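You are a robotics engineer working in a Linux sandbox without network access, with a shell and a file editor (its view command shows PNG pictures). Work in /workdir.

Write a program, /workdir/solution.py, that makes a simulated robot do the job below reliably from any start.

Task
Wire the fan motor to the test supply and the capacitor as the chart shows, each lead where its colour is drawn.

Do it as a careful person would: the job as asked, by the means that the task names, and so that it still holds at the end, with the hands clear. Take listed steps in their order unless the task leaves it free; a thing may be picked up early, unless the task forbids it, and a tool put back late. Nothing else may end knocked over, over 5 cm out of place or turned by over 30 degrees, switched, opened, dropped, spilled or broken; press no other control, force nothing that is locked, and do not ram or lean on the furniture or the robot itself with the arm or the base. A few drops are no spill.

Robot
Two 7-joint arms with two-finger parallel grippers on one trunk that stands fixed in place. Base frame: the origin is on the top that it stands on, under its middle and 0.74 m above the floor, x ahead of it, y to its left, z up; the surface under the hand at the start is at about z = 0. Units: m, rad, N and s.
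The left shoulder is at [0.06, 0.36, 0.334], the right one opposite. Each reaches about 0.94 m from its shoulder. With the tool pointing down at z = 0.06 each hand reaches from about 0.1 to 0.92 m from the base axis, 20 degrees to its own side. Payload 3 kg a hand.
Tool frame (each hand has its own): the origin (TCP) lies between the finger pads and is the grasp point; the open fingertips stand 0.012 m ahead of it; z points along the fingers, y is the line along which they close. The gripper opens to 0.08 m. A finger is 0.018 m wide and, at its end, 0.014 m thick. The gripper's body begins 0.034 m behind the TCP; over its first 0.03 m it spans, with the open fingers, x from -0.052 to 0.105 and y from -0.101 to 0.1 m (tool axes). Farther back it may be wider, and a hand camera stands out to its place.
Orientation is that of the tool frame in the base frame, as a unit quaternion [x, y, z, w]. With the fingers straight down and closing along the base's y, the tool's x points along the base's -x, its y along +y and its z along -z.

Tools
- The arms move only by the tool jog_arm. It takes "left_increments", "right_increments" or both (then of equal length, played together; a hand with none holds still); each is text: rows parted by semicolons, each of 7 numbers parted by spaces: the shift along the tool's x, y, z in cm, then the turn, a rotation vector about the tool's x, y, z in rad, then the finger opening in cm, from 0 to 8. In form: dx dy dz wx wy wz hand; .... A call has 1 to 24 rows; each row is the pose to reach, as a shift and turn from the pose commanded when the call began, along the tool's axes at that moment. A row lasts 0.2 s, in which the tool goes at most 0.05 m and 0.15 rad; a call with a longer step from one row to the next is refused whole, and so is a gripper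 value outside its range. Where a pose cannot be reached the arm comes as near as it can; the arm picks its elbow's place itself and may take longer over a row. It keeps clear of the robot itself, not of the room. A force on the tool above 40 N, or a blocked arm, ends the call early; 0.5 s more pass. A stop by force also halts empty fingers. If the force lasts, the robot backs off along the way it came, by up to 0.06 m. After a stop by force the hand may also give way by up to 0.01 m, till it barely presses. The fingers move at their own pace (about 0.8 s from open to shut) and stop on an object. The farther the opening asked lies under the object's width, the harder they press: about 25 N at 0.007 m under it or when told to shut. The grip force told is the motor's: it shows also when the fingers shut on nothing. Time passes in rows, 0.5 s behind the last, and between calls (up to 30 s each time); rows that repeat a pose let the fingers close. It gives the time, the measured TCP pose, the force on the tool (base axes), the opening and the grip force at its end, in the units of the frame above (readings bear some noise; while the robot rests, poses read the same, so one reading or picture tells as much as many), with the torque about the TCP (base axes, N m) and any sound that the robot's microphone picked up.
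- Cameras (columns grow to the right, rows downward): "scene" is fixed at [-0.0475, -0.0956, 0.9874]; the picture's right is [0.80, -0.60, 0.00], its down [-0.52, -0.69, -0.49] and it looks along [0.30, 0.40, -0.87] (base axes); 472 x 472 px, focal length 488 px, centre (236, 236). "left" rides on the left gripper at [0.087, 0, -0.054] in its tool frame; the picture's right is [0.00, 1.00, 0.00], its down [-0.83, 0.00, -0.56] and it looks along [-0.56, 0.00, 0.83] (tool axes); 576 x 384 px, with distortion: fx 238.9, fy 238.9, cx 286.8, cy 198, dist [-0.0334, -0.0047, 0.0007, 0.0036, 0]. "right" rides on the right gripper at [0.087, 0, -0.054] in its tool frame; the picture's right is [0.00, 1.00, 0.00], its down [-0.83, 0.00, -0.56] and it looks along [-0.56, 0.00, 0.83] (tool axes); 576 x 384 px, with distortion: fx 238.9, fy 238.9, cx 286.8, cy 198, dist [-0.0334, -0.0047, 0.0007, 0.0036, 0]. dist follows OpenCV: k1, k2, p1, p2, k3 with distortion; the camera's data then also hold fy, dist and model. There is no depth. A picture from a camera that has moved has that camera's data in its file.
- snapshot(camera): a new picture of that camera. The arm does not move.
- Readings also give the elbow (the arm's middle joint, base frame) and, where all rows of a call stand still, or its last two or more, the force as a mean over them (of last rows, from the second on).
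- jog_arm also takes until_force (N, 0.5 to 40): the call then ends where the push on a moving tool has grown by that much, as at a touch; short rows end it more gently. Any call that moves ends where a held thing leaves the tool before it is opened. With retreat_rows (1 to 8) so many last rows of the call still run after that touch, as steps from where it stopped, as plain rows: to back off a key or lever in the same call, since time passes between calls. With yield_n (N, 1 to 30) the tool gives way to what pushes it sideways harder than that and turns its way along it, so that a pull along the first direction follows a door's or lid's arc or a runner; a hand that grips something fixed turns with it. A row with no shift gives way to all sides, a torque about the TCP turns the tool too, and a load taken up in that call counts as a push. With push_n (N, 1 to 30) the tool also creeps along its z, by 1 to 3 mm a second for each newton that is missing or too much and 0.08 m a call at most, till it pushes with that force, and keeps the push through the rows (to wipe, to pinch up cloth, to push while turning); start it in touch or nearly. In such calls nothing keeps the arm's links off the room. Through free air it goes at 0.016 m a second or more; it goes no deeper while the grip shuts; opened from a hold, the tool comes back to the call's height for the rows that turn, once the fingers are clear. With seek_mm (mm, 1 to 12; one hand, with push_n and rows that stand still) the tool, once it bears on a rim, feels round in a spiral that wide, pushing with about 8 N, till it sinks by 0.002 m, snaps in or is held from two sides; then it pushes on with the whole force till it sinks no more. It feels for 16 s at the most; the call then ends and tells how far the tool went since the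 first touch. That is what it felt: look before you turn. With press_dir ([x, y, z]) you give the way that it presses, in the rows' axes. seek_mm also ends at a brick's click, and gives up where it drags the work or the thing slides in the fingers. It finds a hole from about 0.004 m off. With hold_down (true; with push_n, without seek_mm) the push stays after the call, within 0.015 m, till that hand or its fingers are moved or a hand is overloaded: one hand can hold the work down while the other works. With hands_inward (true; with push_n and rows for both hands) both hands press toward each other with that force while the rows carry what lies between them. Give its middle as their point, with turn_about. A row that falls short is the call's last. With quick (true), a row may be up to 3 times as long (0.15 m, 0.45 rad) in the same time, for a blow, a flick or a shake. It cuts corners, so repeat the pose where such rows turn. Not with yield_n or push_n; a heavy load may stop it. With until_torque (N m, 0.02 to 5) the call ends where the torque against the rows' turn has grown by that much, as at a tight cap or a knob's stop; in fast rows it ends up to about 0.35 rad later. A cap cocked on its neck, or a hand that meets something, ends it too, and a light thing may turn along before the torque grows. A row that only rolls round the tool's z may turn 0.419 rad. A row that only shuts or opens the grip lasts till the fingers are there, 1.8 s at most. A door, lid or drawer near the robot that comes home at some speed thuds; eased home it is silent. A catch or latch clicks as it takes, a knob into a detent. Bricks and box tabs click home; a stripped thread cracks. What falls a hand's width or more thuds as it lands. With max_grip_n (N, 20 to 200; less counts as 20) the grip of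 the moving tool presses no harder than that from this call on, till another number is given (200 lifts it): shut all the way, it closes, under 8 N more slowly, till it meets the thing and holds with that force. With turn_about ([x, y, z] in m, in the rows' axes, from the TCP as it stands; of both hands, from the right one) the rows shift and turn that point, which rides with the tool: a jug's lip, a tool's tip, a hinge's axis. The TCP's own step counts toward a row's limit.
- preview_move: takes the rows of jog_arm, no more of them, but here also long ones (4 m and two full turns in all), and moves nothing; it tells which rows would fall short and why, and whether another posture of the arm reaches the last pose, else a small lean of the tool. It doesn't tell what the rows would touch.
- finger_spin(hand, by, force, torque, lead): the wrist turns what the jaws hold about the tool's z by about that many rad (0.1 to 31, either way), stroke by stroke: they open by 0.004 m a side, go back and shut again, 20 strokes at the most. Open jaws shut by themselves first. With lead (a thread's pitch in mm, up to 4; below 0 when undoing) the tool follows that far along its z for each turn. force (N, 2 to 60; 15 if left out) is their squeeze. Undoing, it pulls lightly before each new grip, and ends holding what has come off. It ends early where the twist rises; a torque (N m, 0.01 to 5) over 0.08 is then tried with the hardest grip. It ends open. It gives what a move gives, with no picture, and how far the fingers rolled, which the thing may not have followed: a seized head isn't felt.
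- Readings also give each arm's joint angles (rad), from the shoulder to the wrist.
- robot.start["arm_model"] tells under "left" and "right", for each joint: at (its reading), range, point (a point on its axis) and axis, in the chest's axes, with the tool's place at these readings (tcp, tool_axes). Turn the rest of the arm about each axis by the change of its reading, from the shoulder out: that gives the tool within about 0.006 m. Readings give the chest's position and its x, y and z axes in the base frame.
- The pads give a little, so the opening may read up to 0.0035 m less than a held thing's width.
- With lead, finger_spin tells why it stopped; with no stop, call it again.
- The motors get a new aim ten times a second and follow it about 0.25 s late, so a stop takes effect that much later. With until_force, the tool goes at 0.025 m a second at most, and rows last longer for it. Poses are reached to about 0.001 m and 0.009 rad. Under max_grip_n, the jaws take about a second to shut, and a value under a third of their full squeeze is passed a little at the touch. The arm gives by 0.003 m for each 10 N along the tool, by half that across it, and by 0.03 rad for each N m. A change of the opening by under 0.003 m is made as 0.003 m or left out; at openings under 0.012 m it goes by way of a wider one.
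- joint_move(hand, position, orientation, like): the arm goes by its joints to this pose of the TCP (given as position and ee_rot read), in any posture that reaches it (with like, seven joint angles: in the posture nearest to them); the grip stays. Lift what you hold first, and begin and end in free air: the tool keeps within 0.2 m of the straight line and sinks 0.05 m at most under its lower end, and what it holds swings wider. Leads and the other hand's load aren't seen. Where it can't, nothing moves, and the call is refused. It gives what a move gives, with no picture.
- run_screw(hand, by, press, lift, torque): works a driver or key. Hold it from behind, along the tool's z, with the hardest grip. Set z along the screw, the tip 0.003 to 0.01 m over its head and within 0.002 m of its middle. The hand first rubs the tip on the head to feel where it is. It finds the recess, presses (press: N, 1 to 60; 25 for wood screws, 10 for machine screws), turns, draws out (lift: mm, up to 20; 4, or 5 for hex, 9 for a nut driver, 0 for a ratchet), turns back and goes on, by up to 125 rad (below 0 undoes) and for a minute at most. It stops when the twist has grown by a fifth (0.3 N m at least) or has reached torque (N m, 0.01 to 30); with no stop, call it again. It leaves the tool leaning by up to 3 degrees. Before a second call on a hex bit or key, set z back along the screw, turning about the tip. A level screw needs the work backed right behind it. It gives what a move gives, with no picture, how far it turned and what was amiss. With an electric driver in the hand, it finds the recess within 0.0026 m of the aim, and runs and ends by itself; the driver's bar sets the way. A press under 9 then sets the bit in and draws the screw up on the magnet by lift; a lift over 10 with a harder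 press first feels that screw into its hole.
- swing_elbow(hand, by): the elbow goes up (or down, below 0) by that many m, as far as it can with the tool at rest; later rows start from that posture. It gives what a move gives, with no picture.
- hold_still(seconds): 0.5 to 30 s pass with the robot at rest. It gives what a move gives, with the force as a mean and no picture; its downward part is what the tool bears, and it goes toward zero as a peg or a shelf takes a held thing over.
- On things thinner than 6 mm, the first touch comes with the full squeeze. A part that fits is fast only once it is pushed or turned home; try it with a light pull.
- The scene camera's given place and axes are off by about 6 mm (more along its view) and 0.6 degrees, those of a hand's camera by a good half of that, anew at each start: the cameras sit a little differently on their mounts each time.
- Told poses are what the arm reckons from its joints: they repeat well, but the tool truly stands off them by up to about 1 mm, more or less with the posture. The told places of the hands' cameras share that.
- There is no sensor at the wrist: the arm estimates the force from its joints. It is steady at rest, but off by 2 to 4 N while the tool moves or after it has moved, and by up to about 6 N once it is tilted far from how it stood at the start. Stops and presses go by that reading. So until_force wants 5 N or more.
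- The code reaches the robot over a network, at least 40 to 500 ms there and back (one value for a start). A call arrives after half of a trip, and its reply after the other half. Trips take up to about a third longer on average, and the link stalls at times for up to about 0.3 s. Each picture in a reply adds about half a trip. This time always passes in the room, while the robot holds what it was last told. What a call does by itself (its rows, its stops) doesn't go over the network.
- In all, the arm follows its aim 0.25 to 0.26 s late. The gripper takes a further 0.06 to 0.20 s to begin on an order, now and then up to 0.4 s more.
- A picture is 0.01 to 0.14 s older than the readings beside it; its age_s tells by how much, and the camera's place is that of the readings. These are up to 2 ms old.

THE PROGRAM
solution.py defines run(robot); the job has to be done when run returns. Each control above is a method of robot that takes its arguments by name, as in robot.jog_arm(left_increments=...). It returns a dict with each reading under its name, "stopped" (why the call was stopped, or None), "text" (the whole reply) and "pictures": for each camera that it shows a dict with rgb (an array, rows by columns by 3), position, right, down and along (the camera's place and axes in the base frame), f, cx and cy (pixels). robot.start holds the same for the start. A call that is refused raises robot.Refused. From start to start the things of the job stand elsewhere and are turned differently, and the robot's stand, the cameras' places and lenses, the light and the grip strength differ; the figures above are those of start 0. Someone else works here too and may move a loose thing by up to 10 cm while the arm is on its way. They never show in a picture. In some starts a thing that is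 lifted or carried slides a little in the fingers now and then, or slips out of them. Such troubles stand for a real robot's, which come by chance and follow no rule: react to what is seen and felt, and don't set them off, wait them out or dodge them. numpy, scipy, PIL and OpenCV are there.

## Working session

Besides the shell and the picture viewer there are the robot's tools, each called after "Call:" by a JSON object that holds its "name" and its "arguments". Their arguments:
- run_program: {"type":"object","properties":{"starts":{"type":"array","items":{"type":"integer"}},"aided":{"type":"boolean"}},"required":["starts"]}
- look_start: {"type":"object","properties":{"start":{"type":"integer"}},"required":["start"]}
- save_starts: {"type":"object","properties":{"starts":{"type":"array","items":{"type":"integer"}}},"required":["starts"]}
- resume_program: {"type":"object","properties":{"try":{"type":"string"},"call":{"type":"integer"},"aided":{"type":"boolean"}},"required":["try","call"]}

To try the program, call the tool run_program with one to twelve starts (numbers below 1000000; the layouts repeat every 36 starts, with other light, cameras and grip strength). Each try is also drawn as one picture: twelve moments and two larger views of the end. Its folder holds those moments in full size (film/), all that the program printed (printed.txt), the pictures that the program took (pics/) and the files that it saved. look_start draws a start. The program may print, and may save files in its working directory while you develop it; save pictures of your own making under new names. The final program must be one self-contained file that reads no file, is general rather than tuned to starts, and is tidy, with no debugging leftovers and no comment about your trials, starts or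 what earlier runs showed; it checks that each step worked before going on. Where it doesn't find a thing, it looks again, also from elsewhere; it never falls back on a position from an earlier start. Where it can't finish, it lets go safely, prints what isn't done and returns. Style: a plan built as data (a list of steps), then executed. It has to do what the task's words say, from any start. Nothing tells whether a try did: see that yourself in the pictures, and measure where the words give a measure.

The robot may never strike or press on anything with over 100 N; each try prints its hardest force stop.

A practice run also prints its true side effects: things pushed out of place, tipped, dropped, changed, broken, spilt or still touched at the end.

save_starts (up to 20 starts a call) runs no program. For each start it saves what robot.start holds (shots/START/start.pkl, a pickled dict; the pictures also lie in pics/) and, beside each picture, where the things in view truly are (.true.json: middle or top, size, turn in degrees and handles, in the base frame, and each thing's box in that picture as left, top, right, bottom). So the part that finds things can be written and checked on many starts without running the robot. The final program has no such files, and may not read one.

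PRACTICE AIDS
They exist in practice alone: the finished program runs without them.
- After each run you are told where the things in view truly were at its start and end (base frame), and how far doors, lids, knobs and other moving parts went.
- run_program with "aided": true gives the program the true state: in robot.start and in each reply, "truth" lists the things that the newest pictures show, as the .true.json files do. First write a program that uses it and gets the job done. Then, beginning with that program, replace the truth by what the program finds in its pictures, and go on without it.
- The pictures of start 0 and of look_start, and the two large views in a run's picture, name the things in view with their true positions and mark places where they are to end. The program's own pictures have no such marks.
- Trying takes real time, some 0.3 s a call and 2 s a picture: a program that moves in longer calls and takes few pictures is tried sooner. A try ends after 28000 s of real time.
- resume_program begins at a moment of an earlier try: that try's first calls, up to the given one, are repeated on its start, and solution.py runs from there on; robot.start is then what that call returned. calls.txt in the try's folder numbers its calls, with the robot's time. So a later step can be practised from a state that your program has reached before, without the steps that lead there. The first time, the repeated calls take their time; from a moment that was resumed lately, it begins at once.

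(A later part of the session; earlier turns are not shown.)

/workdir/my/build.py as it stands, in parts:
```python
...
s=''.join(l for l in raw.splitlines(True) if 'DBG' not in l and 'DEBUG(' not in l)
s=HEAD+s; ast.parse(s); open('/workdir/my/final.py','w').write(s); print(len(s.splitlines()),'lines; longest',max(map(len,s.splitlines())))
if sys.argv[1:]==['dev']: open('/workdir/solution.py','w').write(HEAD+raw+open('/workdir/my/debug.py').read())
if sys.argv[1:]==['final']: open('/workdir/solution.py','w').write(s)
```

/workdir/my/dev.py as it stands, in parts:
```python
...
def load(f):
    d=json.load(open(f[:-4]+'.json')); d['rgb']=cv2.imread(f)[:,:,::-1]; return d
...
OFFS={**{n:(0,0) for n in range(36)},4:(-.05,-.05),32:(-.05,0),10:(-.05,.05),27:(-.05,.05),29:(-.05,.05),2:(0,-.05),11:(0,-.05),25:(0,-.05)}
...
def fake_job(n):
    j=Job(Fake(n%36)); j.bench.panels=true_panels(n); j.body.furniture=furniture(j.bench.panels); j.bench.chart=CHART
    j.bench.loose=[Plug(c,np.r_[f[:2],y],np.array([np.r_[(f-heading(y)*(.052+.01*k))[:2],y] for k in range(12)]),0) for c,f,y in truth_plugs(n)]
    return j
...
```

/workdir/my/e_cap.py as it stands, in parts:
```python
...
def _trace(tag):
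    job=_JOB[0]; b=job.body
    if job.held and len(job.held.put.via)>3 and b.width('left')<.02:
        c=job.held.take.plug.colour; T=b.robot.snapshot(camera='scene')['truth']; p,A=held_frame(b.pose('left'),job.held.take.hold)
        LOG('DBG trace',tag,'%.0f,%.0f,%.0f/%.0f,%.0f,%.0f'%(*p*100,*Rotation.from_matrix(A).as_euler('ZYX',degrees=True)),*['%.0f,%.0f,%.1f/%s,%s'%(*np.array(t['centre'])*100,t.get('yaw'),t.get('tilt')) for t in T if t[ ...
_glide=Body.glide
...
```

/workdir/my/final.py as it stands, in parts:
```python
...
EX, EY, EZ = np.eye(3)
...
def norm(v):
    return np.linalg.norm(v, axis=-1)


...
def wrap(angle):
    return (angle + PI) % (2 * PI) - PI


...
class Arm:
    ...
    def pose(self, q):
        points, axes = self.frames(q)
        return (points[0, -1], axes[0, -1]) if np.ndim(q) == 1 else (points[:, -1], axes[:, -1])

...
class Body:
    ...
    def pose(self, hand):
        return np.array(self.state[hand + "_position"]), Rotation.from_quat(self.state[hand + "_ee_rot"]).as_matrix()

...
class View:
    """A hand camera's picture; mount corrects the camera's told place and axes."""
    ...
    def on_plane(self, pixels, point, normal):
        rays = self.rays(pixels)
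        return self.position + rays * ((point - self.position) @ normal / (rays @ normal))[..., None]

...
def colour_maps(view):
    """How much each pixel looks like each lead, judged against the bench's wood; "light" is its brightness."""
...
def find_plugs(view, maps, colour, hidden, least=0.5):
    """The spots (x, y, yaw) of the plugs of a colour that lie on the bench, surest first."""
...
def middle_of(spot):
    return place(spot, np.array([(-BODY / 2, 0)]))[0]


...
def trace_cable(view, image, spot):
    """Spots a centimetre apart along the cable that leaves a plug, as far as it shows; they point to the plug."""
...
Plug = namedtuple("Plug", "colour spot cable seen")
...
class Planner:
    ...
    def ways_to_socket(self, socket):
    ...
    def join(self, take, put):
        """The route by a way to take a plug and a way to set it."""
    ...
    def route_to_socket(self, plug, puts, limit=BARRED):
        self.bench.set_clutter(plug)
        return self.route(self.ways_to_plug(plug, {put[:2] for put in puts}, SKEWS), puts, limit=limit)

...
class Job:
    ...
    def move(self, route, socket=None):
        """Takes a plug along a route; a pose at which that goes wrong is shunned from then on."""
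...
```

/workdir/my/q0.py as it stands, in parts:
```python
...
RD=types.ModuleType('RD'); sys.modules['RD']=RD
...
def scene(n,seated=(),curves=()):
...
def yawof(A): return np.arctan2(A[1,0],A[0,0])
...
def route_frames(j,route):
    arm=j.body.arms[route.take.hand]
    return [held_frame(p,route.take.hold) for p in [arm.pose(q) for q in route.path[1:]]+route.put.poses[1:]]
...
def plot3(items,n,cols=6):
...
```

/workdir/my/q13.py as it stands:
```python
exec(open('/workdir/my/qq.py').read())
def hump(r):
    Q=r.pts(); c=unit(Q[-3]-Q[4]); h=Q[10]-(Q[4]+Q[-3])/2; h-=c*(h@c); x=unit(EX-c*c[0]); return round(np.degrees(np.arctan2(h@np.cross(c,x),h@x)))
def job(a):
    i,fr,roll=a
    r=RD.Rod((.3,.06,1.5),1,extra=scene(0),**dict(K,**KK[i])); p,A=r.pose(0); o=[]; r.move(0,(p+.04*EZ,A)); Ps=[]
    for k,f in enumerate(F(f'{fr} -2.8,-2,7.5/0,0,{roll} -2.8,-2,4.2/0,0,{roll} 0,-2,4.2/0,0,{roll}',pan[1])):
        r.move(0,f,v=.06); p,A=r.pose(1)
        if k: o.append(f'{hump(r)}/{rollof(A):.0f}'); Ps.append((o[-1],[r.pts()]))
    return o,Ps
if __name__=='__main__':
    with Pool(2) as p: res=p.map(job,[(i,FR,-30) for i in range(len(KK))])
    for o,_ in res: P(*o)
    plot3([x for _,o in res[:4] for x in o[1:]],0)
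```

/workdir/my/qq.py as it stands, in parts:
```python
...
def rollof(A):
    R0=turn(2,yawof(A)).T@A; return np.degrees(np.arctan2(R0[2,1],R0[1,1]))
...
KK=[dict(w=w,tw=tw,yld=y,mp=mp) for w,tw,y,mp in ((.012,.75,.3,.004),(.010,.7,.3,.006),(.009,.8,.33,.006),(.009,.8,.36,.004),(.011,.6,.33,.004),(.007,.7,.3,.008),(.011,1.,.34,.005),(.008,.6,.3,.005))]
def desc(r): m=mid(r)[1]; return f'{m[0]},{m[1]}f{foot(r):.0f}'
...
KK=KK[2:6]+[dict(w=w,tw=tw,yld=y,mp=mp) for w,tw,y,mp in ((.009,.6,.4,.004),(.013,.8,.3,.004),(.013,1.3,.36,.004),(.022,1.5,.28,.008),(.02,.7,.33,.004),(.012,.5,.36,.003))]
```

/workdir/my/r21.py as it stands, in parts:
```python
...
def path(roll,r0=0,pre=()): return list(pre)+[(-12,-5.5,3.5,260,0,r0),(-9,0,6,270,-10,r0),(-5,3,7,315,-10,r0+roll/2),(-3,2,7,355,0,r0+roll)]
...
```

```bash
cd /workdir && cat > my/t112.py <<'E'
exec(open('/workdir/my/t30.py').read().split("def best")[0]); P=builtins.print
import glob,os,pickle
def one(d):
    fs=sorted(glob.glob(d+'/pics/*.png')); ns=[int(os.path.basename(f)[:3]) for f in fs]; out={}
    for k,(f,n,m) in enumerate(zip(fs[1:],ns[1:],ns),1):
        if n-m<28 or n<70: continue
        v=View(load(f)); mp=colour_maps(v)
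        c='yellow' if 'yellow' not in out else 'blue'
        for kk in range(k,min(k+2,len(fs))):
            if kk>k: v=View(load(fs[kk])); mp=colour_maps(v)
            S=[s for s,_ in find_plugs(v,mp,c,lambda p:np.zeros(len(p),bool),.65)]
            S=[s for s in S if s[0]<.25 and .03<s[1]<.3 and np.sin(s[2])<.3]
            if S: out[c]=(fs[kk],fs[kk+1],S[0],trace_cable(v,mp[c],S[0])); break
        if 'blue' in out: break
    return d,out,fs[-1]
if __name__=='__main__':
    ds=[d for d in sorted(glob.glob('/workdir/runs/06[78]_*')+glob.glob('/workdir/runs/07[123]_*')) if tuple(OFFS[int(d.split('start')[1])%36])==(0,0)]
    with Pool(2) as p: R=p.map(one,ds)
    pickle.dump(R,open('/workdir/my/mates.pkl','wb'))
    for d,o,_ in R: P(d[-12:],*[f'{c[0]} ({s[0]:.3f},{s[1]:.3f},{np.degrees(wrap(s[2])):.0f}) n{len(cb)} '+' '.join(f'{np.degrees(wrap(x-s[2])):.0f}' for x in cb[2:20:3,2])+' |' for c,(_,_,s,cb) in o.items()])
E
export OMP_NUM_THREADS=1; time python my/t112.py
```

```text
067_start384 y (0.145,0.140,-96) n16 -9 -17 -26 -26 -4 | b (0.150,0.096,-92) n22 -9 -21 -26 -30 -4 9 |
067_start386 y (0.132,0.140,-97) n16 -13 -21 -26 -26 -4 | b (0.132,0.099,-92) n21 -9 -21 -26 -34 -21 -4 |
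067_start388 y (0.133,0.139,-94) n16 -13 -21 -30 -26 -13 | b (0.132,0.103,-90) n19 -13 -21 -34 -39 -17 -0 |
067_start390 y (0.188,0.142,-65) n14 -30 -56 -56 -56 | b (0.128,0.170,-95) n20 4 4 4 0 -17 9 |
067_start391 y (0.140,0.147,-98) n14 -17 -21 -30 -21 | b (0.139,0.094,-92) n22 -9 -21 -26 -30 -13 0 |
067_start393 y (0.129,0.149,-99) n16 -17 -21 -30 -21 -9 | b (0.148,0.098,-89) n23 -9 -26 -30 -34 -26 -4 |
067_start394 y (0.132,0.137,-97) n16 -13 -21 -26 -26 -13 | b (0.127,0.123,-93) n18 -13 -30 -43 -43 -21 9 |
067_start395 y (0.136,0.136,-97) n16 -17 -17 -26 -26 -9 | b (0.130,0.124,-95) n17 -17 -30 -39 -47 -13 |
068_start360 y (0.127,0.144,-102) n16 -13 -17 -26 -21 -4 | b (0.206,0.199,-89) n7 -17 -21 |
068_start361 y (0.178,0.171,-98) n28 -13 -17 -34 -39 -39 -17 | b (0.141,0.097,-93) n21 -9 -21 -26 -26 -9 9 |
068_start363 y (0.139,0.137,-96) n16 -17 -17 -30 -30 -9 | b (0.136,0.119,-90) n18 -17 -30 -39 -43 -21 0 |
068_start365 y (0.183,0.147,-95) n28 -17 -17 -26 -34 -39 -39 | b (0.151,0.104,-91) n19 -13 -26 -30 -34 -17 13 |
068_start366 y (0.135,0.146,-97) n14 -13 -21 -26 -21 | b (0.129,0.102,-91) n20 -9 -21 -26 -34 -21 0 |
068_start367 y (0.136,0.136,-96) n17 -13 -17 -26 -26 -17 | b (0.141,0.104,-89) n20 -13 -26 -30 -39 -21 -4 |
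068_start368 y (0.141,0.139,-94) n16 -13 -21 -26 -26 -13 | b (0.143,0.096,-90) n20 -13 -21 -30 -34 -21 0 |
068_start369 y (0.142,0.189,-96) n15 4 9 9 0 -9 | b (0.156,0.099,-94) n19 -13 -17 -17 -13 -4 13 |
071_start372 y (0.142,0.142,-101) n13 -13 -21 -26 -13 | b (0.147,0.091,-92) n18 -9 -21 -26 -34 -9 13 |
071_start373 y (0.204,0.153,-80) n21 9 17 21 21 9 -21 | b (0.139,0.096,-99) n22 4 4 9 9 4 4 |
071_start374 y (0.131,0.135,-97) n14 -13 -17 -26 -26 | b (0.126,0.092,-93) n19 -13 -21 -30 -34 -17 9 |
071_start375 y (0.143,0.133,-93) n14 -13 -21 -30 -26 | b (0.146,0.100,-89) n18 -13 -26 -30 -34 -13 4 |
071_start376 y (0.149,0.129,-101) n15 -9 -9 -17 -21 -0 | b (0.171,0.138,-77) n12 9 4 -9 -34 |
071_start377 y (0.155,0.138,-96) n15 -13 -21 -30 -30 -17 | b (0.156,0.093,-92) n21 -9 -21 -30 -34 -13 4 |
071_start378 y (0.149,0.138,-93) n14 -13 -21 -30 -26 | b (0.141,0.096,-92) n19 -13 -21 -26 -30 -13 9 |
071_start379 y (0.122,0.136,-95) n17 -13 -21 -26 -30 -13 | b (0.145,0.095,-91) n19 -9 -21 -26 -34 -13 9 |
071_start380 y (0.123,0.141,-98) n16 -17 -21 -26 -21 -4 | b (0.124,0.097,-100) n23 0 4 9 9 4 4 |
071_start381 y (0.136,0.141,-97) n16 -13 -26 -26 -21 -4 | b (0.145,0.093,-93) n22 -9 -21 -30 -30 -9 9 |
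071_start382 y (0.143,0.140,-98) n14 -13 -21 -26 -21 | b (0.150,0.092,-91) n18 -17 -21 -30 -34 -4 17 |
071_start383 y (0.140,0.143,-95) n16 -13 -21 -30 -26 -9 | b (0.146,0.100,-92) n22 -9 -26 -26 -30 -13 9 |
072_start396 y (0.159,0.137,-92) n15 -13 -21 -26 -26 -4 | b (0.181,0.224,-116) n6 17 30 |
072_start397 y (0.157,0.141,-96) n13 -17 -21 -26 -26 | b (0.173,0.103,-83) n14 -9 -21 -34 -30 |
072_start405
072_start409 y (0.157,0.144,-96) n15 -13 -21 -26 -21 -9 | b (0.164,0.098,-88) n23 -9 -21 -26 -30 -13 4 |
072_start416 y (0.151,0.138,-94) n14 -17 -21 -30 -26 | b (0.160,0.091,-88) n20 -9 -21 -26 -34 -13 -0 |
072_start417 y (0.144,0.135,-97) n17 -17 -21 -26 -26 -4 | b (0.167,0.091,-86) n25 -9 -21 -26 -39 -13 4 |
072_start418 y (0.155,0.130,-93) n14 -13 -21 -30 -21 | b (0.161,0.089,-89) n18 -9 -17 -30 -30 -9 -9 |
072_start426 y (0.175,0.144,-62) n17 -34 -60 -60 -56 -47 | b (0.154,0.101,-90) n16 -4 -30 -30 -34 -17 |
073_start432 y (0.161,0.136,-93) n15 -13 -26 -26 -21 -9 | b (0.247,0.132,-101) n12 13 26 43 56 |
073_start433 y (0.155,0.136,-94) n14 -13 -21 -26 -21 | b (0.174,0.093,-85) n18 -9 -21 -30 -34 -17 9 |
073_start435 y (0.150,0.134,-93) n16 -13 -17 -30 -21 -9 | b (0.169,0.094,-87) n19 -9 -21 -30 -30 -13 4 |
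073_start437 y (0.220,0.171,-77) n25 9 17 21 26 13 -13 | b (0.153,0.090,-88) n28 0 4 4 9 9 9 |
073_start438 y (0.164,0.135,-93) n15 -13 -21 -30 -21 -13 | b (0.175,0.094,-85) n19 -9 -26 -26 -30 -13 4 |
073_start439 y (0.158,0.140,-93) n14 -13 -21 -30 -26 | b (0.158,0.094,-89) n20 -9 -21 -30 -30 -9 4 |
073_start440 y (0.157,0.133,-93) n13 -17 -21 -30 -21 | b (0.161,0.093,-89) n17 -9 -26 -30 -34 -9 |
073_start441 y (0.166,0.136,-87) n14 -17 -30 -34 -30 | b (0.164,0.099,-90) n18 -13 -21 -30 -30 -13 4 |
real	0m40.243s
user	1m12.202s
sys	0m1.862s
```

```bash
cd /workdir && cat my/qq.py | head -30; cat my/rod.py; cat my/q15.py; cat my/resume_hack.py; cat my/debug.py
```

```text
exec(open('/workdir/my/q0.py').read())
from multiprocessing import Pool
pan=np.array([(.26,.645),(.26,.49),(.26,.225)])
FR='-4.5,-52,43/90 -4.5,-45,33/90 -4,-35,19/75 -2.5,-27,10/15 -2.5,-19,8/0'
def rollof(A):
    R0=turn(2,yawof(A)).T@A; return np.degrees(np.arctan2(R0[2,1],R0[1,1]))
def first(i,y,roll,extra):
    r=RD.Rod((.3,.06,1.5),1,extra=extra,**dict(K,**KK[i])); p,A=r.pose(0)
    return drive(r,0,[(p+.04*EZ,A)]+F(f'{FR} -2.8,{y},7.5/0,0,{roll} -2.8,{y},4.2/0,0,{roll} 0,{y},4.2/0,0,{roll}',pan[1]),.07)
def second(r,k,via,y,roll):
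    p,A=r.pose(1); B=turn(2,yawof(A)); X=turn(0,np.radians(k))
    fr=[(p+.02*EZ,B@turn(0,np.radians(k/2))),(p+.025*EZ,B@X)]+[(q,C@X) for q,C in F(f'{via} -2.8,{y},7/360,0,{roll} -2.8,{y},4.2/360,0,{roll} 0,{y},4.2/360,0,{roll}',pan[2])]
    return drive(r,1,fr)
V0='-12,-5.5,3.5/260 -9,0,6/270 -5,3,7/315'
def mid(r): return 0,(r.pts()[1:-1].mean(0)*1000).round().astype(int)[[0,2]].tolist()
KK=[dict(w=w,tw=tw,yld=y,mp=mp) for w,tw,y,mp in ((.012,.75,.3,.004),(.010,.7,.3,.006),(.009,.8,.33,.006),(.009,.8,.36,.004),(.011,.6,.33,.004),(.007,.7,.3,.008),(.011,1.,.34,.005),(.008,.6,.3,.005))]
def desc(r): m=mid(r)[1]; return f'{m[0]},{m[1]}f{foot(r):.0f}'
def twist(r,i,deg):
    r=copy.deepcopy(r); p,A=r.pose(i); r.move(i,(p,A@turn(0,np.radians(deg)))); r.step(1); return r
VN='-12,-5.5,3.5/260,0,-15 -9,0,6/270,0,-30 -5,3,7/315,0,-30'
KK=KK[2:6]+[dict(w=w,tw=tw,yld=y,mp=mp) for w,tw,y,mp in ((.009,.6,.4,.004),(.013,.8,.3,.004),(.013,1.3,.36,.004),(.022,1.5,.28,.008),(.02,.7,.33,.004),(.012,.5,.36,.003))]
# my own offline model of one lead (not used by the solution)
import mujoco, numpy as np
from scipy.spatial.transform import Rotation as R
def rest(N,L):
    D=(L-.1075)/2
    a=np.linspace(0,1,50); leg=np.c_[-D*a,-.008*(3*a*a-2*a**3)]; t=np.linspace(0,np.pi,50)
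    P=np.vstack([leg,np.c_[-D-.034*np.sin(t),.026-.034*np.cos(t)],(leg*[1,-1]+[0,.052])[::-1]])
    s=np.r_[0,np.cumsum(np.linalg.norm(np.diff(P,axis=0),axis=1))]; u=np.linspace(0,s[-1],N+1)
    return np.c_[np.interp(u,s,P[:,0]),np.interp(u,s,P[:,1])]
class Rod:
    """plug A at spot; mate on side (+1: to the left of A's pin). plug frame origin = body front."""
    def __init__(s,spot,side,L=.34,EI=1.5e-4,tw=2.,N=16,w=.022,mp=.008,yld=9.,off=(0,0),extra='',end=1,fl=0,hand='<geom type="capsule" size=".008" fromto="0 0 0 0 0 .06"/>'):
        P=rest(N,L)*[1,side]; d=np.diff(P,axis=0); l=np.linalg.norm(d,axis=1); ang=np.unwrap(np.arctan2(d[:,1],d[:,0])); s.N=N; s.yld=yld; k=EI/l.mean()
        plug=f'<geom type="box" size=".014 .0065 .0065" pos="-.014 0 0" mass="{mp}"/><geom type="capsule" size=".002" fromto="0 0 0 .016 0 0" mass=".001"/><geom type="capsule" size=".003" fromto="-.028 0 0 -.036 0 0" mass=".0002"/>'
        def J(f=1): return ''.join(f'<joint axis="{a}" frictionloss="{fl*k}" stiffness="{kk*f}" damping="{kk*.05}" armature="2e-6"/>' for a,kk in(('0 0 1',k),('0 1 0',k),('1 0 0',k*tw)))
        x='';prev=0;pos=-.041
        for i in range(N):
            x+=f'<body name="c{i}" pos="{pos} 0 0" euler="0 0 {ang[i]-prev}">{J(end if i==0 else 1)}<geom type="capsule" size=".002" fromto="0 0 0 {l[i]} 0 0" mass="{w*l[i]}"/>'; prev=ang[i]; pos=l[i]
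        x+=f'<body name="B" pos="{pos} 0 0" euler="0 0 {-prev}">{J(end)}<body name="B2" pos=".041 0 0">{plug}</body></body>'+'</body>'*N
        ox,oy=off
        box=lambda x0,x1,y0,y1,h:f'<geom type="box" pos="{(x0+x1)/2+ox} {(y0+y1)/2+oy} {h/2}" size="{(x1-x0)/2} {(y1-y0)/2} {h/2}" contype="2" conaffinity="0"/>'
        xml=f'''<mujoco><compiler angle="radian"/><option timestep=".002" integrator="implicitfast"/><default><geom friction=".6" conaffinity="1" solref=".005 1"/></default><worldbody>
<geom type="plane" size="2 2 1"/><geom type="cylinder" size=".1 .1" pos=".06 .36 .1"/>{extra}
<body name="mA" mocap="true"/><body name="mB" mocap="true"/><body name="mF" mocap="true" pos="1 1 1">{hand}</body>
<body name="A" pos="{spot[0]} {spot[1]} .0066" euler="0 0 {spot[2]}"><freejoint/>{plug}{x}</body></worldbody>
<equality><weld body1="mA" body2="A" relpose="0 0 0 1 0 0 0" active="false" solref=".006 1"/><weld body1="mB" body2="B2" relpose="0 0 0 1 0 0 0" active="false" solref=".006 1"/></equality></mujoco>'''
        s.m=mujoco.MjModel.from_xml_string(xml); s.d=mujoco.MjData(s.m); mujoco.mj_forward(s.m,s.d); s.ids=[s.m.body(f'c{i}').id for i in range(N)]+[s.m.body('B').id]
        s.body=[s.m.body('A').id,s.m.body('B2').id]; s.step(.3)
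    def step(s,t):
        for _ in range(int(t/.02)):
            mujoco.mj_step(s.m,s.d,10)
            if s.yld<9:
                e=(s.d.qpos[7:]-s.m.qpos_spring[7:]).reshape(-1,3); n=np.linalg.norm(e[:,:2],axis=1,keepdims=True)+1e-9
                s.m.qpos_spring[7:]+=(np.c_[e[:,:2]*np.maximum(n-s.yld,0)/n,0*n]).ravel()
    def pose(s,i): return s.d.xpos[s.body[i]].copy(),s.d.xmat[s.body[i]].reshape(3,3).copy()
    def put(s,i,p,a): s.d.mocap_pos[i]=p; s.d.mocap_quat[i]=R.from_matrix(a).as_quat()[[3,0,1,2]]
    def move(s,i,*poses,v=.12):
        cur=s.pose(i); s.put(i,*cur); s.d.eq_active[i]=1
        for p,a in poses:
            p=np.array(p,float); a=a if np.ndim(a)==2 else R.from_euler('ZYX',a,degrees=True).as_matrix()
            rv=R.from_matrix(cur[1].T@a).as_rotvec(); n=int(max(np.linalg.norm(p-cur[0])/v,np.linalg.norm(rv)/1.2)/.02)+1
            for t in np.arange(1,n+1)/n: s.put(i,cur[0]+(p-cur[0])*t,cur[1]@R.from_rotvec(rv*t).as_matrix()); s.step(.02)
            cur=(p,a)
    def pts(s): return s.d.xpos[s.ids].copy()
    def minr(s):
        P=s.pts(); P=np.vstack([P,(P[1:]+P[:-1])/2]); return np.hypot(P[:,0]-.06,P[:,1]-.36).min()
def plot(curves,f='/workdir/my/z.png',cols=4,y0=.1,y1=.55):
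    import cv2; ims=[]; k=700
    for name,Ps in curves:
        W=int((y1-y0)*k); im=np.full((310,W,3),255,np.uint8)
        T=lambda P:np.c_[(y1-P[:,1])*k,(.33-P[:,0])*k]; S=lambda P:np.c_[(y1-P[:,1])*k,305-P[:,2]*k]
        cv2.circle(im,(int((y1-.36)*k),int(.27*k)),int(.1*k),(200,200,200),1); im[205:]=245
        for j,P in enumerate(Ps):
            for F in (T,S): cv2.polylines(im,[F(np.array(P)).astype(np.int32)],False,[(0,0,0),(0,0,255),(255,0,0),(0,160,0)][j%4],1,cv2.LINE_AA)
        cv2.putText(im,name,(3,12),0,.4,(0,0,0),1); im[:,-1]=im[-1]=0; ims.append(im)
    while len(ims)%cols: ims.append(ims[0]*0+255)
    cv2.imwrite(f,np.vstack([np.hstack(ims[i:i+cols]) for i in range(0,len(ims),cols)]))
exec(open('/workdir/my/qq.py').read())
exec('def hump'+open('/workdir/my/q13.py').read().split('def hump')[1].split('def job')[0])
pan=pan+(-.05,.05); KK=[KK[i] for i in (0,1,2,5,6,8)]
TAIL='0,-40,3/15,8 1,-35,9/0,12,-5 0,-27,11/-5,22,-11 5,-20,11/0,12,-9 3.5,-12.5,9.5/15,18,-12 -1.8,-10.4,8.5/25,28,-17 -3.3,-8.5,7.8/28,27,-16 -2.2,-6,7.5/0,0,-20 -2.2,-6,4.2/0,0,-20 0,-6,4.2/0,0,-20'
def job(a):
    i,fr,seed=a; g=np.random.default_rng(seed)
    r=RD.Rod((g.uniform(.15,.4),g.uniform(.08,.15),g.uniform(1,2.1)),1,extra=scene(27,(.245,.47)),**dict(K,**KK[i])); p,A=r.pose(0); r.move(0,(p+.04*EZ,A))
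    r.move(0,*F(f'-4.5,-52,43/90 -6.5,-64,43/85 {fr}',pan[1]),v=.06); m=round(rollof(r.pose(1)[1]))
    r.move(0,*F(TAIL,pan[1]),v=.06); p,A=r.pose(1)
    r2=second(r,0,'-6,-7,6/315',-2,40)
    return f'{m}>{round(rollof(A))}({p[0]*100:.0f},{p[1]*100:.0f})f{foot(r2):.0f}'
if __name__=='__main__':
    with Pool(2) as p:
        for a in sys.argv[1:]: P(a,'|',*p.map(job,[(i,a,i) for i in range(len(KK))]),flush=True)
_run=run
def run(robot):
    robot.start['pictures']={h:robot.snapshot(camera=h)['pictures'][h] for h in HANDS}
    if 'arm_model' not in robot.start: raise SystemExit('no arm model')
    _run(robot)
import json,builtins
_log=open('log.txt','w')
def LOG(*a): builtins.print(*a,file=_log,flush=True)
def print(*a,**k):
    LOG(*a)
    if not str(a[0]).startswith('DBG'): builtins.print(*a,**k)
def DEBUG(job,tag):
    b=job.body; be=job.bench
    if isinstance(tag,tuple): job.home=tag; return
    if tag.startswith('press'):
        h=job.held.take.hand; s=b.state
        LOG('DBG p'+tag[5:],((b.pose(h)[0]-job.home[0])*1000).round(1),'SNAP'*b.snapped+str(np.round(s[h+'_ft_force']).astype(int)),*(['sunk%.1f'%(1000*s.get(f'the {h} tool went since the first touch',[0])[0]),'MISS' if not s['stopped'] else '' if 'sank' in s['stopped'] or b.snapped else s['stopped'][28:110]] if tag=='press12' else [(s['stopped'] or '')[28:60]]))
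    if tag=='survey':
        LOG('panels',be.panels.round(4).tolist(),'mounts',{h:(m*1000).round(1).tolist() for h,m in be.mounts.items()},'t',b.state['time_s'],''.join(c[0] for c in be.chart.values()))
        json.dump({'panels':be.panels.tolist(),'mounts':{h:m.tolist() for h,m in be.mounts.items()}},open('cal.json','w'))
    if tag in('grip','before') and 'truth' in b.robot.start:
        hand,colour,hold=job.held.take.hand,job.held.take.plug.colour,job.held.take.hold
        r=b.robot.snapshot(camera=hand); p,a=b.pose(hand); p0,a0=grasp((np.zeros(3),np.eye(3)),hold); F=a@a0.T; o=p-F@p0
        T=[t for t in r['truth'] if t['name']==colour+' plug']
        if T:
            t=min(T,key=lambda t:norm(np.array(t['centre'])-p))
            LOG('  ',tag,'inhand',((np.array(t['centre'])-o)@F*1000+[12,0,0]).round(1),'tilt',t.get('tilt'),'w',b.width(hand),*(['F',np.round(b.state[hand+'_ft_force']).astype(int)] if tag=='before' else []),'t',b.state['time_s'])
        else: LOG('  ',tag,'no truth')
    if tag=='end': LOG('end',b.state['time_s'],sorted(be.seated))
import pickle
_pic=Bench.picture; _count=[0]
def _picture(self,hand):
    r=self.body.robot.snapshot(camera=hand); _count[0]+=1
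    if self.panels is not None:
        pickle.dump(dict(hand=hand,pic=r['pictures'][hand],truth=r.get('truth'),state={k:v for k,v in self.body.state.items() if k not in('pictures','truth')},seated=set(self.seated),loose=[tuple(p) for p in self.loose],taken=self.taken,mounts=self.mounts,panels=self.panels,resting=self.body.resting),open(f'snap{_count[0]:02d}.pkl','wb'))
    return View(r['pictures'][hand],self.mounts[hand])
Bench.picture=_picture
_note=Bench.note
def _n(self,hand,view,least=0.65):
    o=_note(self,hand,view,least); LOG('DBG note',_count[0],' '.join(f'{p.colour[:3]}({p.spot[0]:.3f},{p.spot[1]:.3f},{np.degrees(wrap(p.spot[2])):.0f}){len(p.cable)}' for p in self.loose if p.seen==self.taken)); return o
Bench.note=_n
_take=Job.take
def _t(self,route):
    w=route.take; h=w.hold; p=route.put.plug; f=lambda s:f'({s[0]:.3f},{s[1]:.3f},{np.degrees(wrap(s[2])):.0f})'
    LOG(f"GO {w.plug.colour}{f(w.plug.spot)} {w.hand[0]}{h.flip}/{np.degrees(h.pitch):.0f}"+('' if p else f"/{np.degrees(Rotation.from_matrix(held_frame(route.put.poses[-1],h)[1]).as_rotvec()[0]):.0f}/{h.back*1000:.0f}"),'cable%.0f'%(100*np.hypot(*h.site[:2])) if h.site else 'skew' if w.opening==WIDE else '','->',f(p.spot) if p else 'socket',f"cost {route.cost:.1f} t {self.body.state['time_s']:.0f} snap {_count[0]}")
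    return _take(self,route)
Job.take=_t
PATIENCE=3000
```

```bash
cd /workdir && cat > my/t113.py <<'E'
exec(open('/workdir/my/qq.py').read())
import glob,os,pickle
R=pickle.load(open('/workdir/my/mates.pkl','rb'))
def one(a):
    d,c,(f,_,s,cb)=a; fs=sorted(glob.glob(d+'/pics/*.png')); aim=fs[fs.index(f)-1]
    j=fake_job(int(d.split('start')[1])%36); b=j.bench; sock='LINK' if c=='yellow' else 'START'; b.seated=set() if c=='yellow' else {'LINK','FEED'}
    v=View(load(aim)); m=colour_maps(v)
    b.loose=[Plug(c,x,trace_cable(v,m[c],x),0) for x,_ in find_plugs(v,m,c,lambda p:np.zeros(len(p),bool),.55)[:2]]
    if not b.loose: return None
    centre=v.on_plane(np.array([[287.,180.]]),np.zeros(3),EZ)[0]
    H=min(b.loose,key=lambda p:norm(middle_of(p.spot)-centre))
    r=j.planner.route_to_socket(H,j.planner.ways_to_socket(sock))
    if not r: return None
    return d[-12:],c,H.spot,float(np.degrees(wrap(cb[min(8,len(cb)-1),2]-s[2]))),desc(r),route_frames(j,r)
if __name__=='__main__':
    jobs=[(d,c,o[c]) for d,o,_ in R for c in o if '073_' in d]
    out=[]
    with Pool(2) as p:
        for o in p.imap(one,jobs):
            if not o: continue
            out.append(o); fr=o[5]; Z=np.array([p[2] for p,_ in fr]); top=Z.argmax()
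            E=np.array([np.r_[p*100,Rotation.from_matrix(A).as_euler('ZYX',degrees=True)] for p,A in fr])
            P(o[0],o[1][0],o[2].round(2),round(o[3]),o[4],' '.join('%.0f,%.0f,%.0f/%.0f,%.0f,%.0f'%tuple(e) for e in E[top:top+22:3]),flush=True)
    pickle.dump(out,open('/workdir/my/heads.pkl','wb'))
E
export OMP_NUM_THREADS=1; time timeout 500 python my/t113.py
```

```text
multiprocessing.pool.RemoteTraceback: 
"""
Traceback (most recent call last):
  File "/workdir/my/t113.py", line 14, in one
    return d[-12:],c,H.spot,float(np.degrees(wrap(cb[min(8,len(cb)-1),2]-s[2]))),desc(r),route_frames(j,r)
                                                                                 ~~~~^^^
  File "<string>", line 17, in desc
  File "<string>", line 15, in mid
AttributeError: 'Route' object has no attribute 'pts'
"""

The above exception was the direct cause of the following exception:

Traceback (most recent call last):
  File "/workdir/my/t113.py", line 19, in <module>
    for o in p.imap(one,jobs):
             ~~~~~~^^^^^^^^^^
AttributeError: 'Route' object has no attribute 'pts'

real	0m34.357s
user	1m2.757s
sys	0m3.773s
```

```bash
cd /workdir && sed -i "s/desc(r),route_frames/f'{r.take.hand[0]}{r.take.hold.flip}\/{np.degrees(r.take.hold.pitch):.0f}:{r.cost:.0f}',route_frames/" my/t113.py; export OMP_NUM_THREADS=1; time timeout 500 python my/t113.py
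```

```text
073_start432 y [0.17 0.09 1.16] -26 l1/20:14 21,-2,41/92,8,-1 22,2,36/97,3,-0 22,6,30/102,-0,0 22,10,25/108,-2,0 22,14,19/110,-3,-0 23,16,16/98,-4,-4 24,17,11/84,-7,-15 28,13,3/50,-0,-18
073_start433 y [0.18 0.13 1.83] -26 l1/20:13 21,-3,42/92,9,-1 21,1,37/96,3,-1 22,5,31/102,0,0 22,9,25/107,-2,0 22,14,20/110,-3,1 22,16,16/99,-4,-2 23,18,13/85,-9,-9 24,14,5/61,-7,-19
073_start433 b [0.34 0.11 2.14] -30 l1/0:12 21,-3,42/92,8,-1 21,1,37/97,3,-1 22,5,31/102,-0,-0 22,9,25/109,-3,-2 23,12,19/115,-6,-8 26,12,13/102,1,-21 24,14,9/73,12,-7 23,21,10/58,11,-2
073_start435 y [0.22 0.09 0.89] -30 l1/20:12 21,-2,41/90,8,-1 22,2,36/96,3,-0 22,6,31/102,-0,0 22,10,25/108,-2,1 22,14,19/110,-3,1 22,16,16/98,-4,-2 24,18,13/84,-9,-9 25,14,5/58,-7,-18
073_start435 b [0.33 0.13 1.83] -30 l1/0:12 22,-3,42/90,8,-1 22,1,37/96,3,-1 22,5,31/102,-0,-0 22,9,25/109,-3,-2 23,12,19/115,-5,-8 26,11,13/102,1,-21 24,14,9/73,12,-7 23,21,10/59,11,-2
073_start437 y [0.17 0.02 1.64] 21 l1/20:14 21,-3,42/94,8,-1 21,1,37/97,3,-1 22,5,31/102,0,-0 22,9,25/107,-1,0 22,14,20/110,-3,-0 22,16,16/99,-3,-4 24,17,11/84,-6,-16 28,12,4/50,1,-18
073_start437 b [0.35 0.08 1.02] 4 l1/0:10 22,-2,41/90,7,-1 22,2,36/97,2,-0 22,6,30/103,-0,-0 22,10,25/110,-3,-2 23,12,18/116,-4,-10 27,10,12/96,6,-21 23,17,10/72,14,-4 23,21,10/56,10,-2
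073_start438 y [0.22 0.16 2.07] -30 l1/20:14 21,-2,41/93,9,-1 21,2,36/97,3,-1 22,6,31/102,0,0 22,10,25/108,-2,1 22,14,19/110,-3,1 22,16,16/98,-4,-2 24,18,13/84,-9,-9 25,14,5/58,-7,-18
073_start438 b [0.42 0.07 1.16] -26 l1/0:10 22,-2,42/90,7,-1 22,2,36/96,2,-0 22,6,31/103,-0,-1 22,9,25/110,-3,-2 23,12,18/116,-4,-10 27,10,12/96,6,-21 23,17,10/72,14,-4 23,21,10/56,10,-2
073_start439 y [0.19 0.09 1.41] -30 l1/20:14 21,-2,41/91,8,-1 22,2,36/97,3,-0 22,6,30/102,-0,0 22,10,25/108,-2,0 22,14,19/110,-3,-0 23,16,16/98,-4,-4 24,17,11/83,-7,-15 28,13,3/50,-0,-18
073_start439 b [0.36 0.11 1.23] -30 l1/0:10 22,-3,42/90,8,-1 22,1,37/96,3,-1 22,5,31/102,-0,-0 22,9,25/109,-3,-2 23,12,19/115,-5,-8 27,11,13/102,2,-21 24,14,9/74,12,-7 23,21,10/59,11,-2
073_start440 y [0.2  0.11 2.1 ] -30 l1/20:12 21,-3,42/93,9,-1 21,1,37/96,3,-1 22,5,31/102,0,-0 22,9,25/107,-1,0 22,14,20/110,-3,-0 22,16,16/100,-3,-4 24,16,11/85,-6,-16 28,12,4/50,1,-19
073_start440 b [0.38 0.13 1.67] -30 l1/0:10 22,-3,42/91,8,-1 22,1,37/96,3,-1 22,5,31/102,-0,-0 22,9,26/108,-3,-0 23,13,20/114,-7,-4 25,13,15/106,-5,-18 26,12,8/77,6,-15 23,20,9/60,9,-2
073_start441 y [0.3  0.11 1.48] -34 l1/20:12 21,-3,42/91,9,-1 22,1,37/96,3,-1 22,5,31/102,0,0 22,9,25/107,-1,0 22,14,20/110,-3,-0 22,16,16/100,-3,-4 24,16,11/85,-6,-15 28,12,4/50,1,-19
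073_start441 b [0.48 0.13 1.47] -30 l1/0:11 22,-2,42/90,6,-1 22,2,36/96,2,-0 22,6,31/102,-1,0 22,10,25/108,-4,-0 23,13,19/113,-8,-4 25,13,14/103,-6,-18 26,11,9/72,7,-16 23,21,10/56,11,-3
real	4m7.036s
user	7m16.081s
sys	0m24.596s
```

```bash
cd /workdir && ls -lt my/q*.py | head -12; for i in 9 10 11 12 13; do echo "--- $i"; cat my/q$i.py; done
```

```text
-rw-r--r-- 1 agent agent 1020 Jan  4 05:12 my/q15.py
-rw-r--r-- 1 agent agent 1557 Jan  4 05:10 my/qq.py
-rw-r--r-- 1 agent agent  798 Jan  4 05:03 my/q14.py
-rw-r--r-- 1 agent agent  770 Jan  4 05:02 my/q13.py
-rw-r--r-- 1 agent agent  612 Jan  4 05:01 my/q12.py
-rw-r--r-- 1 agent agent  725 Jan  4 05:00 my/q11.py
-rw-r--r-- 1 agent agent 1315 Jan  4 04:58 my/q10.py
-rw-r--r-- 1 agent agent  932 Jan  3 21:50 my/q8.py
-rw-r--r-- 1 agent agent  942 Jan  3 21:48 my/q7.py
-rw-r--r-- 1 agent agent 1340 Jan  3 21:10 my/q6.py
-rw-r--r-- 1 agent agent 2517 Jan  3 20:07 my/q4.py
-rw-r--r-- 1 agent agent  757 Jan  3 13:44 my/q5.py
--- 9
--- 10
exec(open('/workdir/my/q0.py').read())
from multiprocessing import Pool
pan=np.array([(.26,.645),(.26,.49),(.26,.225)])
FR='-4.5,-52,43/90 -4.5,-45,33/90 -4,-35,19/75 -2.5,-27,10/15 -2.5,-19,8/0'
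def rollof(A):
    R0=turn(2,yawof(A)).T@A; return np.degrees(np.arctan2(R0[2,1],R0[1,1]))
def first(i,y,roll,extra):
    r=RD.Rod((.3,.06,1.5),1,extra=extra,**dict(K,**KK[i])); p,A=r.pose(0)
    return drive(r,0,[(p+.04*EZ,A)]+F(f'{FR} -2.8,{y},7.5/0,0,{roll} -2.8,{y},4.2/0,0,{roll} 0,{y},4.2/0,0,{roll}',pan[1]),.07)
def second(r,k,via,y,roll):
    p,A=r.pose(1); B=turn(2,yawof(A)); X=turn(0,np.radians(k))
    fr=[(p+.02*EZ,B@turn(0,np.radians(k/2))),(p+.025*EZ,B@X)]+[(q,C@X) for q,C in F(f'{via} -2.8,{y},7/360,0,{roll} -2.8,{y},4.2/360,0,{roll} 0,{y},4.2/360,0,{roll}',pan[2])]
    return drive(r,1,fr)
V0='-12,-5.5,3.5/260 -9,0,6/270 -5,3,7/315'
def job(i):
    r=first(i,-2,-20,scene(0)); p,A=r.pose(1); out=[]
    for k,roll in ((-180,30),(-90,30),(0,30),(90,0),(90,30),(180,30)):
        r2=second(r,k,V0,2,roll); out.append((f'{k} {roll} f{foot(r2):.0f}',[r2.pts(),r.pts()]))
    return (p.round(3),round(np.degrees(yawof(A))),round(rollof(A))),out
if __name__=='__main__':
    with Pool(2) as p: res=p.map(job,range(4))
    for a,o in res: P(a,[n for n,_ in o])
    plot3([x for _,o in res for x in o],0)
--- 11
exec(open('/workdir/my/q10.py').read().split("def job")[0])
import itertools
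KK=[dict(w=w,tw=tw,yld=y,mp=mp) for w,tw,y,mp in itertools.product((.006,.009,.013),(.8,1.3,2.),(.26,.36),(.004,))]
def mid(r):
    Q=r.pts(); return ((Q.min(0)+Q.max(0))/2*1000).round().astype(int)[[0,2]].tolist(),(Q[1:-1].mean(0)*1000).round().astype(int)[[0,2]].tolist()
def job(i):
    o=[]
    for roll in (-20,-30):
        r=first(i,-2,roll,scene(0)); p,A=r.pose(1); r2=second(r,0,V0,2,40)
        o+=[(p[:2]*1000).round().astype(int).tolist(),round(np.degrees(yawof(A))),round(rollof(A)),*mid(r2),'|']
    return o
if __name__=='__main__':
    with Pool(2) as p:
        for k,o in zip(KK,p.map(job,range(len(KK)))): P(list(k.values()),*o)
--- 12
exec(open('/workdir/my/qq.py').read())
def job(i):
    r=first(i,-2,-30,scene(0)); p,A=r.pose(1); a=second(r,0,V0,2,40); b=twist(a,1,-90); c=twist(b,1,-90)
    S=[('40',a),('tw-90',b),('tw-180',c),('neg40',second(r,0,VN,2,40)),('20',second(r,0,V0,2,20)),('-20',second(r,0,V0,2,-20))]
    return ((p[:2]*1000).round().astype(int).tolist(),round(np.degrees(yawof(A))),round(rollof(A))),[(n+' '+desc(x),[x.pts(),r.pts()]) for n,x in S]
if __name__=='__main__':
    with Pool(2) as p: res=p.map(job,range(len(KK)))
    for a,o in res: P(*a,' | '.join(n for n,_ in o))
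    plot3([x for _,o in res[1:6] for x in o],0)
--- 13
exec(open('/workdir/my/qq.py').read())
def hump(r):
    Q=r.pts(); c=unit(Q[-3]-Q[4]); h=Q[10]-(Q[4]+Q[-3])/2; h-=c*(h@c); x=unit(EX-c*c[0]); return round(np.degrees(np.arctan2(h@np.cross(c,x),h@x)))
def job(a):
    i,fr,roll=a
    r=RD.Rod((.3,.06,1.5),1,extra=scene(0),**dict(K,**KK[i])); p,A=r.pose(0); o=[]; r.move(0,(p+.04*EZ,A)); Ps=[]
    for k,f in enumerate(F(f'{fr} -2.8,-2,7.5/0,0,{roll} -2.8,-2,4.2/0,0,{roll} 0,-2,4.2/0,0,{roll}',pan[1])):
        r.move(0,f,v=.06); p,A=r.pose(1)
        if k: o.append(f'{hump(r)}/{rollof(A):.0f}'); Ps.append((o[-1],[r.pts()]))
    return o,Ps
if __name__=='__main__':
    with Pool(2) as p: res=p.map(job,[(i,FR,-30) for i in range(len(KK))])
    for o,_ in res: P(*o)
    plot3([x for _,o in res[:4] for x in o[1:]],0)
cat: my/q9.py: No such file or directory
```

```bash
cd /workdir && cat > my/q16.py <<'E'
exec(open('/workdir/my/qq.py').read())
exec('def hump'+open('/workdir/my/q13.py').read().split('def hump')[1].split('def job')[0])
import pickle
H=pickle.load(open('/workdir/my/heads.pkl','rb'))
def job(a):
    i,k=a; name,c,spot,_,_,fr=H[k]
    r=RD.Rod(spot,1,extra=scene(0,() if c=='yellow' else (.245,.47)),**dict(K,**KK[i])); o=[]; Ps=[]
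    top=np.argmax([p[2] for p,_ in fr])
    for n,f in enumerate(fr):
        r.move(0,f,v=.05)
        if n>top+6 and (n-top)%3==0 or n==len(fr)-1: o.append(f'{hump(r)}/{rollof(r.pose(1)[1]):.0f}'); Ps.append((o[-1],[r.pts()]))
    p,A=r.pose(1)
    return [c[0],i]+o+[(p[:2]*1000).round(),round(np.degrees(yawof(A)))],Ps
if __name__=='__main__':
    ks=[k for k,h in enumerate(H) if '437' in h[0]]
    for k in ks:
        fr=H[k][5]; top=np.argmax([p[2] for p,_ in fr]); P(' '.join('%.0f,%.0f,%.0f/%.0f,%.0f,%.0f'%tuple(np.r_[p*100,Rotation.from_matrix(A).as_euler('ZYX',degrees=True)]) for p,A in fr[top+9::3]))
    with Pool(2) as p: res=p.map(job,[(i,k) for k in ks for i in range(len(KK))])
    for o,_ in res: P(*o)
    plot3([x for _,o in (res[0],res[2],res[10],res[12]) for x in o[1:9]],0,8)
E
export OMP_NUM_THREADS=1; time timeout 500 python my/q16.py
```

```text
22,9,25/107,-1,0 22,14,20/110,-3,-0 22,16,16/99,-3,-4 24,17,11/84,-6,-16 28,12,4/50,1,-18 23,21,8/32,12,2 23,28,8/16,16,14 29,30,10/-3,19,-3 25,36,8/-7,16,-24 22,47,7/5,6,-21 26,47,4/0,0,-20
22,10,25/110,-3,-2 23,12,18/116,-4,-10 27,10,12/96,6,-21 23,17,10/72,14,-4 23,21,10/56,10,-2 25,23,11/32,8,-6 25,30,9/13,3,7 29,31,11/2,1,-12 25,37,8/-0,2,-18 23,43,4/0,0,-15
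y 0 -39/-79 -53/-90 -52/-90 -35/-91 -8/-180 -21/-90 -41/-0 -27/-0 -19/0 -17/-0 -10/-0 [115. 149.] -104
y 1 7/-35 -25/-83 -44/-90 -29/-91 -10/-180 -32/-110 -50/-35 -65/-90 -42/-84 -26/-8 -13/-0 [ 91. 155.] -108
y 2 -30/-70 -49/-90 -52/-90 -36/-116 -10/-180 -33/-152 -59/-90 -73/-90 -43/-90 -27/-0 -12/-0 [ 91. 156.] -108
y 3 -18/-85 -39/-90 -40/-90 -23/-90 -7/180 -8/-90 -37/-16 -20/-0 -10/0 -9/-0 -8/-0 [131. 140.] -101
y 4 32/-16 -7/-54 -34/-90 -24/-90 -9/-180 -31/-114 -73/-90 -80/-90 -54/-90 -35/-90 -17/-0 [ 78. 152.] -109
y 5 -46/-85 -58/-90 -54/-90 -39/-123 -8/-180 -21/-151 -33/-13 -46/-88 -30/-62 -22/-0 -8/0 [103. 158.] -108
y 6 -42/-76 -55/-90 -56/-90 -41/-122 -8/-180 -28/-90 -39/-17 -46/-68 -34/-41 -16/-0 -9/0 [106. 155.] -107
y 7 -37/-90 -52/-90 -48/-90 -41/-90 -10/-180 -27/-180 -36/-180 -58/180 -49/180 -29/-180 7/-180 [175. 166.] -90
y 8 -49/-90 -59/-90 -55/-90 -42/-144 -11/-180 -29/-180 -41/-45 -53/-90 -34/-84 -25/-0 -11/0 [ 97. 155.] -104
y 9 30/-14 -25/-90 -43/-90 -30/-102 -15/-180 -35/-153 -66/-90 -105/-180 -83/-168 -40/-90 -13/-0 [ 80. 157.] -108
b 0 -39/-85 -46/-90 -36/-106 -26/-90 -32/-0 -38/-0 -40/-0 -23/0 -20/-0 -13/0 -15/-0 [126.  99.] -96
b 1 1/-44 -24/-90 -4/-90 -24/-86 -29/-37 -36/-33 -43/-28 -56/-90 -33/-27 -14/-0 -16/-0 [100. 108.] -103
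b 2 -23/-70 -36/-90 -20/-90 -29/-90 -35/-0 -39/-0 -42/-0 -51/-90 -34/-41 -14/0 -16/-0 [108. 107.] -99
b 3 -21/-89 -32/-90 -15/-90 -28/-90 -28/-90 -28/-90 -34/-0 -11/0 -7/-0 -11/0 -13/-0 [155.  93.] -93
b 4 20/-26 -8/-79 4/-90 -22/-90 -26/-90 -31/-90 -75/-90 -72/-90 -43/-90 -16/-77 -15/0 [ 83. 113.] -109
b 5 -44/-89 -49/-90 -41/-151 -26/-90 -32/-7 -37/-5 -40/-0 -32/-0 -30/-0 -13/0 -15/0 [113. 103.] -98
b 6 -39/-77 -45/-90 -34/-118 -31/-58 -32/-27 -37/-34 -38/-15 -39/-45 -20/-1 -12/0 -13/0 [108. 107.] -101
b 7 -52/-90 -55/-90 -44/-180 -31/-93 -25/-88 -27/-43 -33/0 -20/0 -19/0 -9/0 -12/0 [168.  93.] -87
b 8 -43/-90 -48/-90 -42/-177 -24/-90 -29/-47 -36/0 -43/-0 -51/-58 -35/-0 -13/0 -17/0 [119. 103.] -94
b 9 11/-33 -21/-90 3/-90 -18/-90 -22/-84 -32/-67 -43/-0 -64/-90 -37/-90 -15/-0 -17/-0 [ 72. 117.] -109
real	0m30.043s
user	0m53.364s
sys	0m0.130s
```

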